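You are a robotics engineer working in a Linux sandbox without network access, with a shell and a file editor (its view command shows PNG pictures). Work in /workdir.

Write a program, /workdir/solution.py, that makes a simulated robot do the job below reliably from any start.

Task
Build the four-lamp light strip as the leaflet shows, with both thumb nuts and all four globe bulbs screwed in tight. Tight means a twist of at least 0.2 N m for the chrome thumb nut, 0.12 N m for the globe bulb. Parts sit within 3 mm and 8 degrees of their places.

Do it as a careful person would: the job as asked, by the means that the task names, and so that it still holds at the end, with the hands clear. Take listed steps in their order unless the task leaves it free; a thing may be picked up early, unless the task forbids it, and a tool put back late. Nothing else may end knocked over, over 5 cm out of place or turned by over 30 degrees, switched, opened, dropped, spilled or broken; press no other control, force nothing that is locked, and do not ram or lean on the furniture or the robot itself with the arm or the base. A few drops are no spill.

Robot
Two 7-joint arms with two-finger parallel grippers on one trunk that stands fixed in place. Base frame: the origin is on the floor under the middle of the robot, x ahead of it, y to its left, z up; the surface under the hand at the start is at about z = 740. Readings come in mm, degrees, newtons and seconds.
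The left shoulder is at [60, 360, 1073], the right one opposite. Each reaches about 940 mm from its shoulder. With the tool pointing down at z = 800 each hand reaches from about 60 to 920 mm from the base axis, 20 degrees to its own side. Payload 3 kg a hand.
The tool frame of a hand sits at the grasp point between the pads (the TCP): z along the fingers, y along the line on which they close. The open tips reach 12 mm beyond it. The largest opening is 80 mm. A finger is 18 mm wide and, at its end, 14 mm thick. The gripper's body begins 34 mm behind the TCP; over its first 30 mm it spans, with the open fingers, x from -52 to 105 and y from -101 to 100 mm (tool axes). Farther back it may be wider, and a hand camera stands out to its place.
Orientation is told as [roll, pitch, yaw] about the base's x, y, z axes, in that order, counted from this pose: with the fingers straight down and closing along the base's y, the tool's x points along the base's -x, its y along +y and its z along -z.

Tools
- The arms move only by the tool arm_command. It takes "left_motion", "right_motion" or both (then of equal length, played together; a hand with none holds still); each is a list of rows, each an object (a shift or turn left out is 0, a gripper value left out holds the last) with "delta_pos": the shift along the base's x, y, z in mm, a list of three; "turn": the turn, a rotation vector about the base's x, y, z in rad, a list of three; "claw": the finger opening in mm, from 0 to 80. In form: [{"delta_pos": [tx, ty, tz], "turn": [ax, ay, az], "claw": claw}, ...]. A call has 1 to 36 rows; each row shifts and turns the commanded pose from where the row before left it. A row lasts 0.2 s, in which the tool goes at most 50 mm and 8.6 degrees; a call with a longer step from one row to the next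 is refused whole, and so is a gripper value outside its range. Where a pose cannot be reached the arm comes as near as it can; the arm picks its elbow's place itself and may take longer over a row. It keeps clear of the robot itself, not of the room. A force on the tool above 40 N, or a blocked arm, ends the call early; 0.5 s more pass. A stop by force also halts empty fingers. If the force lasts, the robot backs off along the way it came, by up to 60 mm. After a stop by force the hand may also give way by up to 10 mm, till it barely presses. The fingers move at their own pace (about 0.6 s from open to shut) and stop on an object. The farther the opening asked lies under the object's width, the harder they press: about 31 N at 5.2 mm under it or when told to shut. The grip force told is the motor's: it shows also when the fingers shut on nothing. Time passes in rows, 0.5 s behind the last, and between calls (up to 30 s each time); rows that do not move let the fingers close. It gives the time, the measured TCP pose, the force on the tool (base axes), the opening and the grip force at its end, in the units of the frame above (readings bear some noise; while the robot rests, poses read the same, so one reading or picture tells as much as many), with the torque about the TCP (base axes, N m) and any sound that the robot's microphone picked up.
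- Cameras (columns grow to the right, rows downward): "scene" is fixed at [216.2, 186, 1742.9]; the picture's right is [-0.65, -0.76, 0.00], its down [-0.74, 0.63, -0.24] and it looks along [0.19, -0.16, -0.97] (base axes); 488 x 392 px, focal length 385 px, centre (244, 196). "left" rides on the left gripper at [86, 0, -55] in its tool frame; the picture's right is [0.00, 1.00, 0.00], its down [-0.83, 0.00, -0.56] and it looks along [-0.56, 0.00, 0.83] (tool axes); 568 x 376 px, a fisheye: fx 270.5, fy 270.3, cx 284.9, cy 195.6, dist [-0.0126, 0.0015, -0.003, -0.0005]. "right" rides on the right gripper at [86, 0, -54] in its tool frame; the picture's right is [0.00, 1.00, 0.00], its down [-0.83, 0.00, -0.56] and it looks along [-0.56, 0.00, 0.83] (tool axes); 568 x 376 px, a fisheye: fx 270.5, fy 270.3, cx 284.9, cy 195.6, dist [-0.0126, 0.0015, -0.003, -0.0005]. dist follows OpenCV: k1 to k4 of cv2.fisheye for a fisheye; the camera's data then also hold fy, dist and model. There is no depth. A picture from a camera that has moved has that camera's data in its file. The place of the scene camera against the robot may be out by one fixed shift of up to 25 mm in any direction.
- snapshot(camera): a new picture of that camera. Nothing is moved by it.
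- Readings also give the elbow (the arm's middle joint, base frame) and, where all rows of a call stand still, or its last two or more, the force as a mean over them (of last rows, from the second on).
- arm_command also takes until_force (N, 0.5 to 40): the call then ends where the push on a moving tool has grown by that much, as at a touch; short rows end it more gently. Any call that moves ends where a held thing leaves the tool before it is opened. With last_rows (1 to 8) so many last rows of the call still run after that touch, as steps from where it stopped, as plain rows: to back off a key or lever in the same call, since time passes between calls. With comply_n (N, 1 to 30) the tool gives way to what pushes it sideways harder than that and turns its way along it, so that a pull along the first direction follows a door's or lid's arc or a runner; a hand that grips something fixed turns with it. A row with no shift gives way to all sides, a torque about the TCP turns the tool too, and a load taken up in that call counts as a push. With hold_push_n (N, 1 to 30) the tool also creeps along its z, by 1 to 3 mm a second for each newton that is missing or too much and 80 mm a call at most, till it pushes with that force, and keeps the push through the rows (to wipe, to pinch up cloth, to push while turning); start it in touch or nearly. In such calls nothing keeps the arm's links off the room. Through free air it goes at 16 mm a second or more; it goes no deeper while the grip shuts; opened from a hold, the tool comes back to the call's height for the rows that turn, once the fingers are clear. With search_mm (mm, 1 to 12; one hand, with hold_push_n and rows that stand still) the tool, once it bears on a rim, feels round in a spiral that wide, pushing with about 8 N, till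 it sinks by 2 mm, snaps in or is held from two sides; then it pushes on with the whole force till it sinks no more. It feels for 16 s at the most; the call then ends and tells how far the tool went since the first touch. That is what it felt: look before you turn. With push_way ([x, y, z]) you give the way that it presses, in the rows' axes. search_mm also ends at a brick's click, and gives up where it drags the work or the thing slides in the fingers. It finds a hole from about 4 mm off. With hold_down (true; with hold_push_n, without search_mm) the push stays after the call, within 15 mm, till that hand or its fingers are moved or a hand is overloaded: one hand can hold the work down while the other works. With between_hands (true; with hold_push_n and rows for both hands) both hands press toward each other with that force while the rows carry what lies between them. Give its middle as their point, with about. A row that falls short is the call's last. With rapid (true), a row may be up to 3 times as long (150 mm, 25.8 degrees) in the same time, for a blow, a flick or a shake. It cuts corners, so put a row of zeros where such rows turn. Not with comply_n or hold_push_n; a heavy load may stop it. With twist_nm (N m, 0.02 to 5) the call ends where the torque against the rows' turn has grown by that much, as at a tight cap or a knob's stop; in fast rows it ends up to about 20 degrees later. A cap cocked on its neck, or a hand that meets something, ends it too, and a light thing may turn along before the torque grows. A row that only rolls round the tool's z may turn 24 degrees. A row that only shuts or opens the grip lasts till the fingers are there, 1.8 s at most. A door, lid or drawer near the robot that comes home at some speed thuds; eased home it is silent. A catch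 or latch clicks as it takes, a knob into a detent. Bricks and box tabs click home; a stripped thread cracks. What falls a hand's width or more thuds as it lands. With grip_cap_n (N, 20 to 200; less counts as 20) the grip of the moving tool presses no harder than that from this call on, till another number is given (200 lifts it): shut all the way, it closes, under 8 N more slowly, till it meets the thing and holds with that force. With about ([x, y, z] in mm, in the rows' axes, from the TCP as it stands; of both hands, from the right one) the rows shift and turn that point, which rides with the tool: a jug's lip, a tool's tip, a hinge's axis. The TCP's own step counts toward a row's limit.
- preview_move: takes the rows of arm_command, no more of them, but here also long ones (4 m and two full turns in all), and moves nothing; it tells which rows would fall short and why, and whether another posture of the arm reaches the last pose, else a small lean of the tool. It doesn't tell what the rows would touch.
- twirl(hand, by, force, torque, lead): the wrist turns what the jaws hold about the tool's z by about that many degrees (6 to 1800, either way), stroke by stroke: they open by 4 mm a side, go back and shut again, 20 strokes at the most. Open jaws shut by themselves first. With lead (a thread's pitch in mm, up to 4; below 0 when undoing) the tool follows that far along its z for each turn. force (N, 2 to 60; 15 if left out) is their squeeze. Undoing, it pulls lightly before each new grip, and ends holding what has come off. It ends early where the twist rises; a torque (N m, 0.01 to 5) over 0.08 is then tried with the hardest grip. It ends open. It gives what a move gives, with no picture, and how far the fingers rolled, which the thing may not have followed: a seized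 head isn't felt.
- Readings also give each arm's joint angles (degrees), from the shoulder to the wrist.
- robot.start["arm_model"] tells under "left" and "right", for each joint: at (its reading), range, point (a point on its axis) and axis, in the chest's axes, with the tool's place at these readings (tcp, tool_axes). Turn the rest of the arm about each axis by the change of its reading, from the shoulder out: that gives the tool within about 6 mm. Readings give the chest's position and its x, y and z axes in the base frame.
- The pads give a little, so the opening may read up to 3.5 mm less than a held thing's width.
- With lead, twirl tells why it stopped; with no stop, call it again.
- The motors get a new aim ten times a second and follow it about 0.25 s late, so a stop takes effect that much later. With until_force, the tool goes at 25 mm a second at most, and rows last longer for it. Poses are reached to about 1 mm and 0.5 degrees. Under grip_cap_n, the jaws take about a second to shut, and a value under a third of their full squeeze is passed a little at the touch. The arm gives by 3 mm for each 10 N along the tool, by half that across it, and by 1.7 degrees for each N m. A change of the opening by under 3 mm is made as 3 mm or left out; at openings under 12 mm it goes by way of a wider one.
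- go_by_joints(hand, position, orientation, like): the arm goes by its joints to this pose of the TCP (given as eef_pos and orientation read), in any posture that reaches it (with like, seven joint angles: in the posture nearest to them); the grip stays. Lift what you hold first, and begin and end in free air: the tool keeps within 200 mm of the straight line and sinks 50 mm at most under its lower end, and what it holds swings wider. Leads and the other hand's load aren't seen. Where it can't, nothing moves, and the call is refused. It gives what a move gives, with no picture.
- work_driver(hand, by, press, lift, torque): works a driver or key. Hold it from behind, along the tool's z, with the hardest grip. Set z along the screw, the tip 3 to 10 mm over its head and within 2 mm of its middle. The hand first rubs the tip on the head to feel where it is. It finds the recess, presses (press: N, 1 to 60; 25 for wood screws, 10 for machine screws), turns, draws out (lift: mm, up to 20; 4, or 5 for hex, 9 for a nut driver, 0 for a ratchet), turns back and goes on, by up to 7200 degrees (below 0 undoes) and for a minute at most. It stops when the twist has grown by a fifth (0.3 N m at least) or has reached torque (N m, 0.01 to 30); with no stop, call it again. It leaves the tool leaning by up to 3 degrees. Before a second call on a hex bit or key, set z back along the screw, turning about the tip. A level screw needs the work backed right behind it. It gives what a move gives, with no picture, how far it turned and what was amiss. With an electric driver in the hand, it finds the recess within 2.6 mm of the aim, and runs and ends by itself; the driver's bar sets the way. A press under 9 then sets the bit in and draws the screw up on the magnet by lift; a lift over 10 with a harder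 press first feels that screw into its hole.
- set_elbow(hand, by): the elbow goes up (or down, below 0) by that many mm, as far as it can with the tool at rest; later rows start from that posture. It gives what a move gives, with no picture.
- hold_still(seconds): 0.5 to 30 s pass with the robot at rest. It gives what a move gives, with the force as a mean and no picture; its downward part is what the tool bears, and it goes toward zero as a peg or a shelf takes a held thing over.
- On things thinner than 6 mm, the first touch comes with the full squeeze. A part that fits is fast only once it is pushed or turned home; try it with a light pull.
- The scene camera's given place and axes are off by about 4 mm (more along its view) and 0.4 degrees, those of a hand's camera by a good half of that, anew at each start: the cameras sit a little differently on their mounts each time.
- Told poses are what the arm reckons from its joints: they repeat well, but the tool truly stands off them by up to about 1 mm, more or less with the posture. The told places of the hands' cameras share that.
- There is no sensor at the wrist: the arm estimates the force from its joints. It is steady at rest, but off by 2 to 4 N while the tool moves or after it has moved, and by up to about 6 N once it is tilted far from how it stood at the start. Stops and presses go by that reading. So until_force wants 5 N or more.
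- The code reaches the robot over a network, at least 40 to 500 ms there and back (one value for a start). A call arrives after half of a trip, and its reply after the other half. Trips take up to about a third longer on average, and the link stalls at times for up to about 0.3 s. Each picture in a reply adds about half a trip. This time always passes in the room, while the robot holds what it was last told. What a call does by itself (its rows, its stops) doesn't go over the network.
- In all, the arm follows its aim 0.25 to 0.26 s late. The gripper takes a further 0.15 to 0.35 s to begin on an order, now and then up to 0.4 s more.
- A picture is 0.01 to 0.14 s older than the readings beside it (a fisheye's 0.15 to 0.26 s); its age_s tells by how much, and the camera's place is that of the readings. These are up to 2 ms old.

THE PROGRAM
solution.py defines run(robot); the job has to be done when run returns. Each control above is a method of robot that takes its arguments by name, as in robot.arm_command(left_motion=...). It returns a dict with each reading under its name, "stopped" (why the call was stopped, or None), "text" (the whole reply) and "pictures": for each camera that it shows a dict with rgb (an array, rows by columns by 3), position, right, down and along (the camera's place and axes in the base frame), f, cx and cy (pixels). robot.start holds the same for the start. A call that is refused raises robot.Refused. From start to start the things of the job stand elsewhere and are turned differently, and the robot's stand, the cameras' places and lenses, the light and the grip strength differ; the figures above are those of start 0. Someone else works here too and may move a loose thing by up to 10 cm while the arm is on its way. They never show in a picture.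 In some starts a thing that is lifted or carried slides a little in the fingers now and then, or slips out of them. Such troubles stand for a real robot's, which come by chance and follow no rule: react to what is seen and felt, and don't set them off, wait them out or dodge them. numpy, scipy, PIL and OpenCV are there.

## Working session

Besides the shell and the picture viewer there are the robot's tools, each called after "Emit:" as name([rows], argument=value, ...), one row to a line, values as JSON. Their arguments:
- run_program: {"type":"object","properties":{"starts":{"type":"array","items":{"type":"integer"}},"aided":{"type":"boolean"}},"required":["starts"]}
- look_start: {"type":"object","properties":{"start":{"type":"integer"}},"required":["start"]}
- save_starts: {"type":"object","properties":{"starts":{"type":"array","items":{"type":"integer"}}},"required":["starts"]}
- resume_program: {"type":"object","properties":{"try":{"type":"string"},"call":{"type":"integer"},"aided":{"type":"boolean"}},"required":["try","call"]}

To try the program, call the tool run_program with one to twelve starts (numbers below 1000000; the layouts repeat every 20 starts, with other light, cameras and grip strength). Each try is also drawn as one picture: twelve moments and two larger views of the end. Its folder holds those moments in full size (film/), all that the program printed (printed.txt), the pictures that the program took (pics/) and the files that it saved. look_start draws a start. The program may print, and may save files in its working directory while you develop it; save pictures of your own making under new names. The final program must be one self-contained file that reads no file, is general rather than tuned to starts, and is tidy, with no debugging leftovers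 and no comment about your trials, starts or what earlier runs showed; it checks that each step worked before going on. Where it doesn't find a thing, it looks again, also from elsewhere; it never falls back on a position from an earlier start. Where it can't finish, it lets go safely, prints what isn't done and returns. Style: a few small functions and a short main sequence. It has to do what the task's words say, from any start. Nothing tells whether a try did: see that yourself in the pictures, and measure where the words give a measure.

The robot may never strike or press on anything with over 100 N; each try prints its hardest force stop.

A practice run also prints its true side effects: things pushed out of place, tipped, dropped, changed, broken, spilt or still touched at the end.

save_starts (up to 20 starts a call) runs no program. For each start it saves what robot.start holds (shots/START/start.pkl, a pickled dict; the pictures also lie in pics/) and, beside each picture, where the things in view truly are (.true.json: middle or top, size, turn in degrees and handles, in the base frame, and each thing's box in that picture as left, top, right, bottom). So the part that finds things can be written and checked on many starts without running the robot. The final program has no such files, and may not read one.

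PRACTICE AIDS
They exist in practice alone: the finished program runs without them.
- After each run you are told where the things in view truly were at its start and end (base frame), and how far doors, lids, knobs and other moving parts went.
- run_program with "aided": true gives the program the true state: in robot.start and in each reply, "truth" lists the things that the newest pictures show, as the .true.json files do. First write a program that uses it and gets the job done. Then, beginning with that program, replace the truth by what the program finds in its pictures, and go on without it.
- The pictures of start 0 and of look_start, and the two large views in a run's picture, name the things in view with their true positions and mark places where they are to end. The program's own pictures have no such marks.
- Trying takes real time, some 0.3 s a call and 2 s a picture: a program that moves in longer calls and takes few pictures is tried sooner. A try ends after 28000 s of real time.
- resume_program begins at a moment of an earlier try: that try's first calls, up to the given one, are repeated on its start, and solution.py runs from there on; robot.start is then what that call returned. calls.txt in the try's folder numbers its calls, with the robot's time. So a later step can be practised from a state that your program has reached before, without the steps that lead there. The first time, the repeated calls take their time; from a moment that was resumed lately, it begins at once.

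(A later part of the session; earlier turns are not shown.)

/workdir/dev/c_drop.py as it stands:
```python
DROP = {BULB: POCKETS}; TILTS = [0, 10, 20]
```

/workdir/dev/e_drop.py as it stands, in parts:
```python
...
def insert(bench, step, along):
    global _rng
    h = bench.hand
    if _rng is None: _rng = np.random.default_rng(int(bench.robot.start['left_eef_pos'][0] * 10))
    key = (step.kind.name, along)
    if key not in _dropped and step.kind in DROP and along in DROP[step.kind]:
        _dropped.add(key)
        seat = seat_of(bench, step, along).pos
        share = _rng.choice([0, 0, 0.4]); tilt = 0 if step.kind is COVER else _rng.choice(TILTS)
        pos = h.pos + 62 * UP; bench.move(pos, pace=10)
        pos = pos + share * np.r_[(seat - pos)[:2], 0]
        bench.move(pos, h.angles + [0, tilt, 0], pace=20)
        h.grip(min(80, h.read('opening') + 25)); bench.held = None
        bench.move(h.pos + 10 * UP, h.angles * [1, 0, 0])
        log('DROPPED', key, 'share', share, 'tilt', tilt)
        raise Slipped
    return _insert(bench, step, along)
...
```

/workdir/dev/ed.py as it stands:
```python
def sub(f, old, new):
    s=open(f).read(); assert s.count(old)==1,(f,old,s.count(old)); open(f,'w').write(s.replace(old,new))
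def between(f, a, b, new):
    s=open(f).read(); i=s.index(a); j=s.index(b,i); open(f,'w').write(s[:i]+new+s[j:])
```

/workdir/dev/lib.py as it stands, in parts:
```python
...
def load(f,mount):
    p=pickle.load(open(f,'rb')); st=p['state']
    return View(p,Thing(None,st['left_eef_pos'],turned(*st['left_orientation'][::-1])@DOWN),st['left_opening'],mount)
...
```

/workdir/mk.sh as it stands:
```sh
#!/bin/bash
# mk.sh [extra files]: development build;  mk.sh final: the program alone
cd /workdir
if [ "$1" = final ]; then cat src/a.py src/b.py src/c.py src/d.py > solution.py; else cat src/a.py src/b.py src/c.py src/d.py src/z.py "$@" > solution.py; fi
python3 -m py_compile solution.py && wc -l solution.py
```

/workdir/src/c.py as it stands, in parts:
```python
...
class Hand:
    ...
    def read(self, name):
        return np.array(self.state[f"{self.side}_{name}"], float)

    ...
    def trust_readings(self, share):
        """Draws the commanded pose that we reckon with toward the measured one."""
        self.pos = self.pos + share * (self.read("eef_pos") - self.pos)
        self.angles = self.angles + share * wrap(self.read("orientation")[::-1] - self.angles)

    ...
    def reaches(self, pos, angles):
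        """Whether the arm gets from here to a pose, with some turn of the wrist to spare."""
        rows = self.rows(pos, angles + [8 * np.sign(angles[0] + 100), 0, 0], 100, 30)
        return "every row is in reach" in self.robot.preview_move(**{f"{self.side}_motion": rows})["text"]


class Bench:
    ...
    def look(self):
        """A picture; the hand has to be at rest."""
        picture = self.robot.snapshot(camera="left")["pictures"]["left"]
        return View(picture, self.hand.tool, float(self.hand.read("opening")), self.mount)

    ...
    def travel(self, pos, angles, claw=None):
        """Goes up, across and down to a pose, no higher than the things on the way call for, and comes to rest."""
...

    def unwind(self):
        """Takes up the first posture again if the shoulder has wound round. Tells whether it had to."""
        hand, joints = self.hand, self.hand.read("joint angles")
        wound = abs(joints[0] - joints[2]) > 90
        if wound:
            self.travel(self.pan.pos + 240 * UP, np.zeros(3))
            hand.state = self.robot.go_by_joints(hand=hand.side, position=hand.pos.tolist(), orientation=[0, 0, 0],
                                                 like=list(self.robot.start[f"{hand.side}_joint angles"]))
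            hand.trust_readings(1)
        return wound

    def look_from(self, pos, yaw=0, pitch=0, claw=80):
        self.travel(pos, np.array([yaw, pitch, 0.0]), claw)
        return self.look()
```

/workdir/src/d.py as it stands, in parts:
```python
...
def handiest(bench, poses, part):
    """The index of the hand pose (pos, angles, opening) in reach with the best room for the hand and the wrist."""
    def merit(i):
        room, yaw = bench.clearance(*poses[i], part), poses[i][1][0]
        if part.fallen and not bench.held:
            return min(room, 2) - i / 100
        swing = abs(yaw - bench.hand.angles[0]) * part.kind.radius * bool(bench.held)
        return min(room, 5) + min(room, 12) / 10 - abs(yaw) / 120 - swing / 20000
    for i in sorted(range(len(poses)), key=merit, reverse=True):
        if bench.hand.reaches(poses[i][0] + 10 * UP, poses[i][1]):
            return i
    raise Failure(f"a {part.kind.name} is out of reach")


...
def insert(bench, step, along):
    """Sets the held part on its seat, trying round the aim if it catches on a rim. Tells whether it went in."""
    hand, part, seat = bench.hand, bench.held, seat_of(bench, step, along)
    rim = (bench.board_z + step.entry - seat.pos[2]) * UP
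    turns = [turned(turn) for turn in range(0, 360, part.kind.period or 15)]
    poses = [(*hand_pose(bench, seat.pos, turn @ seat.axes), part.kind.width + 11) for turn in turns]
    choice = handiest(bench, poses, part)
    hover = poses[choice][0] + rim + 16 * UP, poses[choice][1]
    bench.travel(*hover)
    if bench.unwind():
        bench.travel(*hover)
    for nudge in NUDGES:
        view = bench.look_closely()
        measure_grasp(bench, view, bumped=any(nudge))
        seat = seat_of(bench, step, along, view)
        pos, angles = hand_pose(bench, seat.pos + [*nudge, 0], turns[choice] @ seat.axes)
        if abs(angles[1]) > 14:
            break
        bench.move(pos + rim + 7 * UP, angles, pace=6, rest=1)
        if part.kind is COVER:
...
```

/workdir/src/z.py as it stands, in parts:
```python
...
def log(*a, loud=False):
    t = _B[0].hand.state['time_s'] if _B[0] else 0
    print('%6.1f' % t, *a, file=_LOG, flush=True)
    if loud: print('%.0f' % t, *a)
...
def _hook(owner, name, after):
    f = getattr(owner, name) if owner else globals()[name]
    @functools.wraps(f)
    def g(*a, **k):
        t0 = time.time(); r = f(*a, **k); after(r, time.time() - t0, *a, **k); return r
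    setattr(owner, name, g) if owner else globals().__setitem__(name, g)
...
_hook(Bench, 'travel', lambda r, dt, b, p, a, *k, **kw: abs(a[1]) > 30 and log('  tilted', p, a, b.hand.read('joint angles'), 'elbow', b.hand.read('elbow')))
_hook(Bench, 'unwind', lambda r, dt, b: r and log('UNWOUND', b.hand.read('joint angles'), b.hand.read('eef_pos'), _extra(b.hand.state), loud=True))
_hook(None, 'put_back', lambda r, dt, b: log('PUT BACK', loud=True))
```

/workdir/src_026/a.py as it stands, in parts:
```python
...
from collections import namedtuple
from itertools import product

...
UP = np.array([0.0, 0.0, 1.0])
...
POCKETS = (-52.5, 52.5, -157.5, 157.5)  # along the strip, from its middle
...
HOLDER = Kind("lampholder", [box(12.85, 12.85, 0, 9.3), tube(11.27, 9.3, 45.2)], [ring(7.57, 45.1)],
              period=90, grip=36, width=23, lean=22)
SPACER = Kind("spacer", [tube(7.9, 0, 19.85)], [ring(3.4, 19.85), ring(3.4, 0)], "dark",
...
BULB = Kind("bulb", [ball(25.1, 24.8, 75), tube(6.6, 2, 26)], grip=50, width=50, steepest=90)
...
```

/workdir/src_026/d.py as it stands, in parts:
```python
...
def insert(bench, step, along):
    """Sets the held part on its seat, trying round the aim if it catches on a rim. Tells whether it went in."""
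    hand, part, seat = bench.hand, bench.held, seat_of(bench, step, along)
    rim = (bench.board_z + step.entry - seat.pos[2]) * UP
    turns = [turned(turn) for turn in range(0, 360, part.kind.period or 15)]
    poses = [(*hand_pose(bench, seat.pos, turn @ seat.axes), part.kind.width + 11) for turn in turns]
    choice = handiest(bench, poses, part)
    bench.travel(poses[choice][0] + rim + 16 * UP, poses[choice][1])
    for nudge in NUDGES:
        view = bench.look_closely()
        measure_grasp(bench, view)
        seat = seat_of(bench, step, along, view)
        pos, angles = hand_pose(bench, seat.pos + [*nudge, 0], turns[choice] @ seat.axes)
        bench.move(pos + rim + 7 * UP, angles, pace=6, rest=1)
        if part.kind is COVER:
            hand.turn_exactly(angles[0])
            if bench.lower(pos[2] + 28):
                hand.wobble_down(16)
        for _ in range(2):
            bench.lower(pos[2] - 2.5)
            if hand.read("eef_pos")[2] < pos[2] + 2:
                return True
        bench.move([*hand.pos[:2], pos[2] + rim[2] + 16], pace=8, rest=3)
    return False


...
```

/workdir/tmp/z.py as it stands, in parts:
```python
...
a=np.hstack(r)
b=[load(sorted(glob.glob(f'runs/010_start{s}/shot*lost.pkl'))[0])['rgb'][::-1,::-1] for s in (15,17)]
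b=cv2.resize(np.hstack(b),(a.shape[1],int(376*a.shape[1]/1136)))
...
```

```bash
cd /workdir; python3 - <<'E'
exec(open('dev/ed.py').read())
between('src/c.py','    def unwind(self):','    def look_from','''    def unwind(self):
        """Takes up the first posture again if the shoulder has wound round toward the ends of its joints."""
        hand, like = self.hand, list(self.robot.start[f"{self.hand.side}_joint angles"])
        if np.abs(hand.read("joint angles")[[0, 2]]).max() > 75:
            self.travel(self.pan.pos + [60, 0, 200], np.zeros(3))
            with suppress(self.robot.Refused):
                hand.state = self.robot.go_by_joints(hand=hand.side, position=hand.pos.tolist(),
                                                     orientation=[0, 0, 0], like=like)
                hand.trust_readings(1)

''')
sub('src/a.py','from itertools import product','from contextlib import suppress\nfrom itertools import product')
sub('src/a.py','period=90, grip=36,','period=90, grip=39,')
sub('src/d.py','''    hover = poses[choice][0] + rim + 16 * UP, poses[choice][1]
    bench.travel(*hover)
    if bench.unwind():
        bench.travel(*hover)
''','''    bench.travel(poses[choice][0] + rim + 16 * UP, poses[choice][1])
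''')
sub('src/d.py','''        if bench.hand.reaches(poses[i][0] + 10 * UP, poses[i][1]):''','''        if -190 < poses[i][1][0] < 80 and bench.hand.reaches(poses[i][0] + 10 * UP, poses[i][1]):''')
s=open('src/z.py').read().split('\n')
s=[l for l in s if "'unwind'" not in l]+["_hook(Bench, 'unwind', lambda r, dt, b: log('  joints', b.hand.read('joint angles'), 'UNWOUND' if abs(b.hand.pos[2] - b.board_z - 200) < 3 else ''))",'']
open('src/z.py','w').write('\n'.join(s))
E
./mk.sh dev/c_drop.py dev/e_drop.py
```

```text
1120 solution.py
```

Emit:
run_program(starts=[6], aided=true)

```text
start 6: the program ran to its end; ended at 573 s after 308 calls; force stops 1, the hardest at 56 N; side effects: lb bulb on the floor; picture: runs/029_start6/film.png
truly, at the start (base frame, mm): porcelain lampholder middle [333.0, 220.0, 775.0], turned -90.0 degrees; brass lamp sleeve middle [397.0, 222.0, 764.0], turned -90.0 degrees; porcelain lampholder middle [333.0, 155.0, 775.0], turned -90.0 degrees; brass lamp sleeve middle [397.0, 155.0, 764.0], turned -90.0 degrees; porcelain lampholder middle [333.0, -55.0, 775.0], turned -90.0 degrees; brass lamp sleeve middle [397.0, -55.0, 764.0], turned -90.0 degrees; porcelain lampholder middle [333.0, -120.0, 775.0], turned -90.0 degrees; brass lamp sleeve middle [397.0, -122.0, 764.0], turned -90.0 degrees; black spacer middle [333.0, 85.0, 762.0], turned -90.0 degrees; black spacer middle [333.0, 15.0, 762.0], turned -90.0 degrees; chrome lamp cover middle [573.0, 50.0, 762.0], turned -90.0 degrees; chrome thumb nut middle [397.0, 85.0, 761.0], turned -90.0 degrees; chrome thumb nut middle [397.0, 15.0, 761.0], turned -90.0 degrees; globe bulb middle [335.0, 295.0, 789.0], turned -90.0 degrees; globe bulb middle [419.0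, 295.0, 789.0], turned -90.0 degrees; globe bulb middle [335.0, -195.0, 789.0], turned -90.0 degrees
truly, at the end (base frame, mm): porcelain lampholder middle [485.0, 207.0, 779.0], turned -90.0 degrees; brass lamp sleeve middle [486.0, 208.0, 791.0], turned 8.0 degrees; porcelain lampholder middle [485.0, 102.0, 779.0], turned -89.0 degrees; brass lamp sleeve middle [484.0, 102.0, 791.0], turned -145.0 degrees; porcelain lampholder middle [485.0, -3.0, 779.0], turned -89.0 degrees; brass lamp sleeve middle [484.0, -3.0, 791.0], turned -114.0 degrees; porcelain lampholder middle [485.0, -108.0, 779.0], turned -179.0 degrees; brass lamp sleeve middle [486.0, -108.0, 791.0], turned -53.0 degrees; chrome lamp cover middle [484.0, 50.0, 768.0], turned -90.0 degrees; chrome thumb nut middle [485.0, 155.0, 794.0], turned -69.0 degrees; chrome thumb nut middle [485.0, -55.0, 794.0], turned -112.0 degrees; globe bulb middle [335.0, 295.0, 789.0], turned -90.0 degrees; globe bulb middle [419.0, 295.0, 789.0], turned -90.0 degrees; globe bulb middle [335.0, -195.0, 789.0], turned -90.0 degrees; globe bulb middle [228.0, -219.0, 20.0], turned -2.0 degrees; light strip leaflet middle [730.0, -20.0, 873.0], turned -92.0 degrees
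328   reply [396.4  85.6 766.8] 22.6 stopped in row 1 (left hand): the force on the tool passed its limit at 56 N (the readings are from after the stop); the commanded pose is now the measured one
570   reply [ 484.7 -255.9 1049.5] 80.0 left hand out of reach, approached as far as the arm can: row 8 (row 8: the arm is stretched; short by 12.0 mm and 0.0 degrees)
570 FAILED the arm was stopped on its way
571   reply [ 484.7 -254.4 1054.6] 80.0 left hand out of reach, approached as far as the arm can: row 1 (row 1: the arm is stretched; short by 8.0 mm and 0.0 degrees)
```

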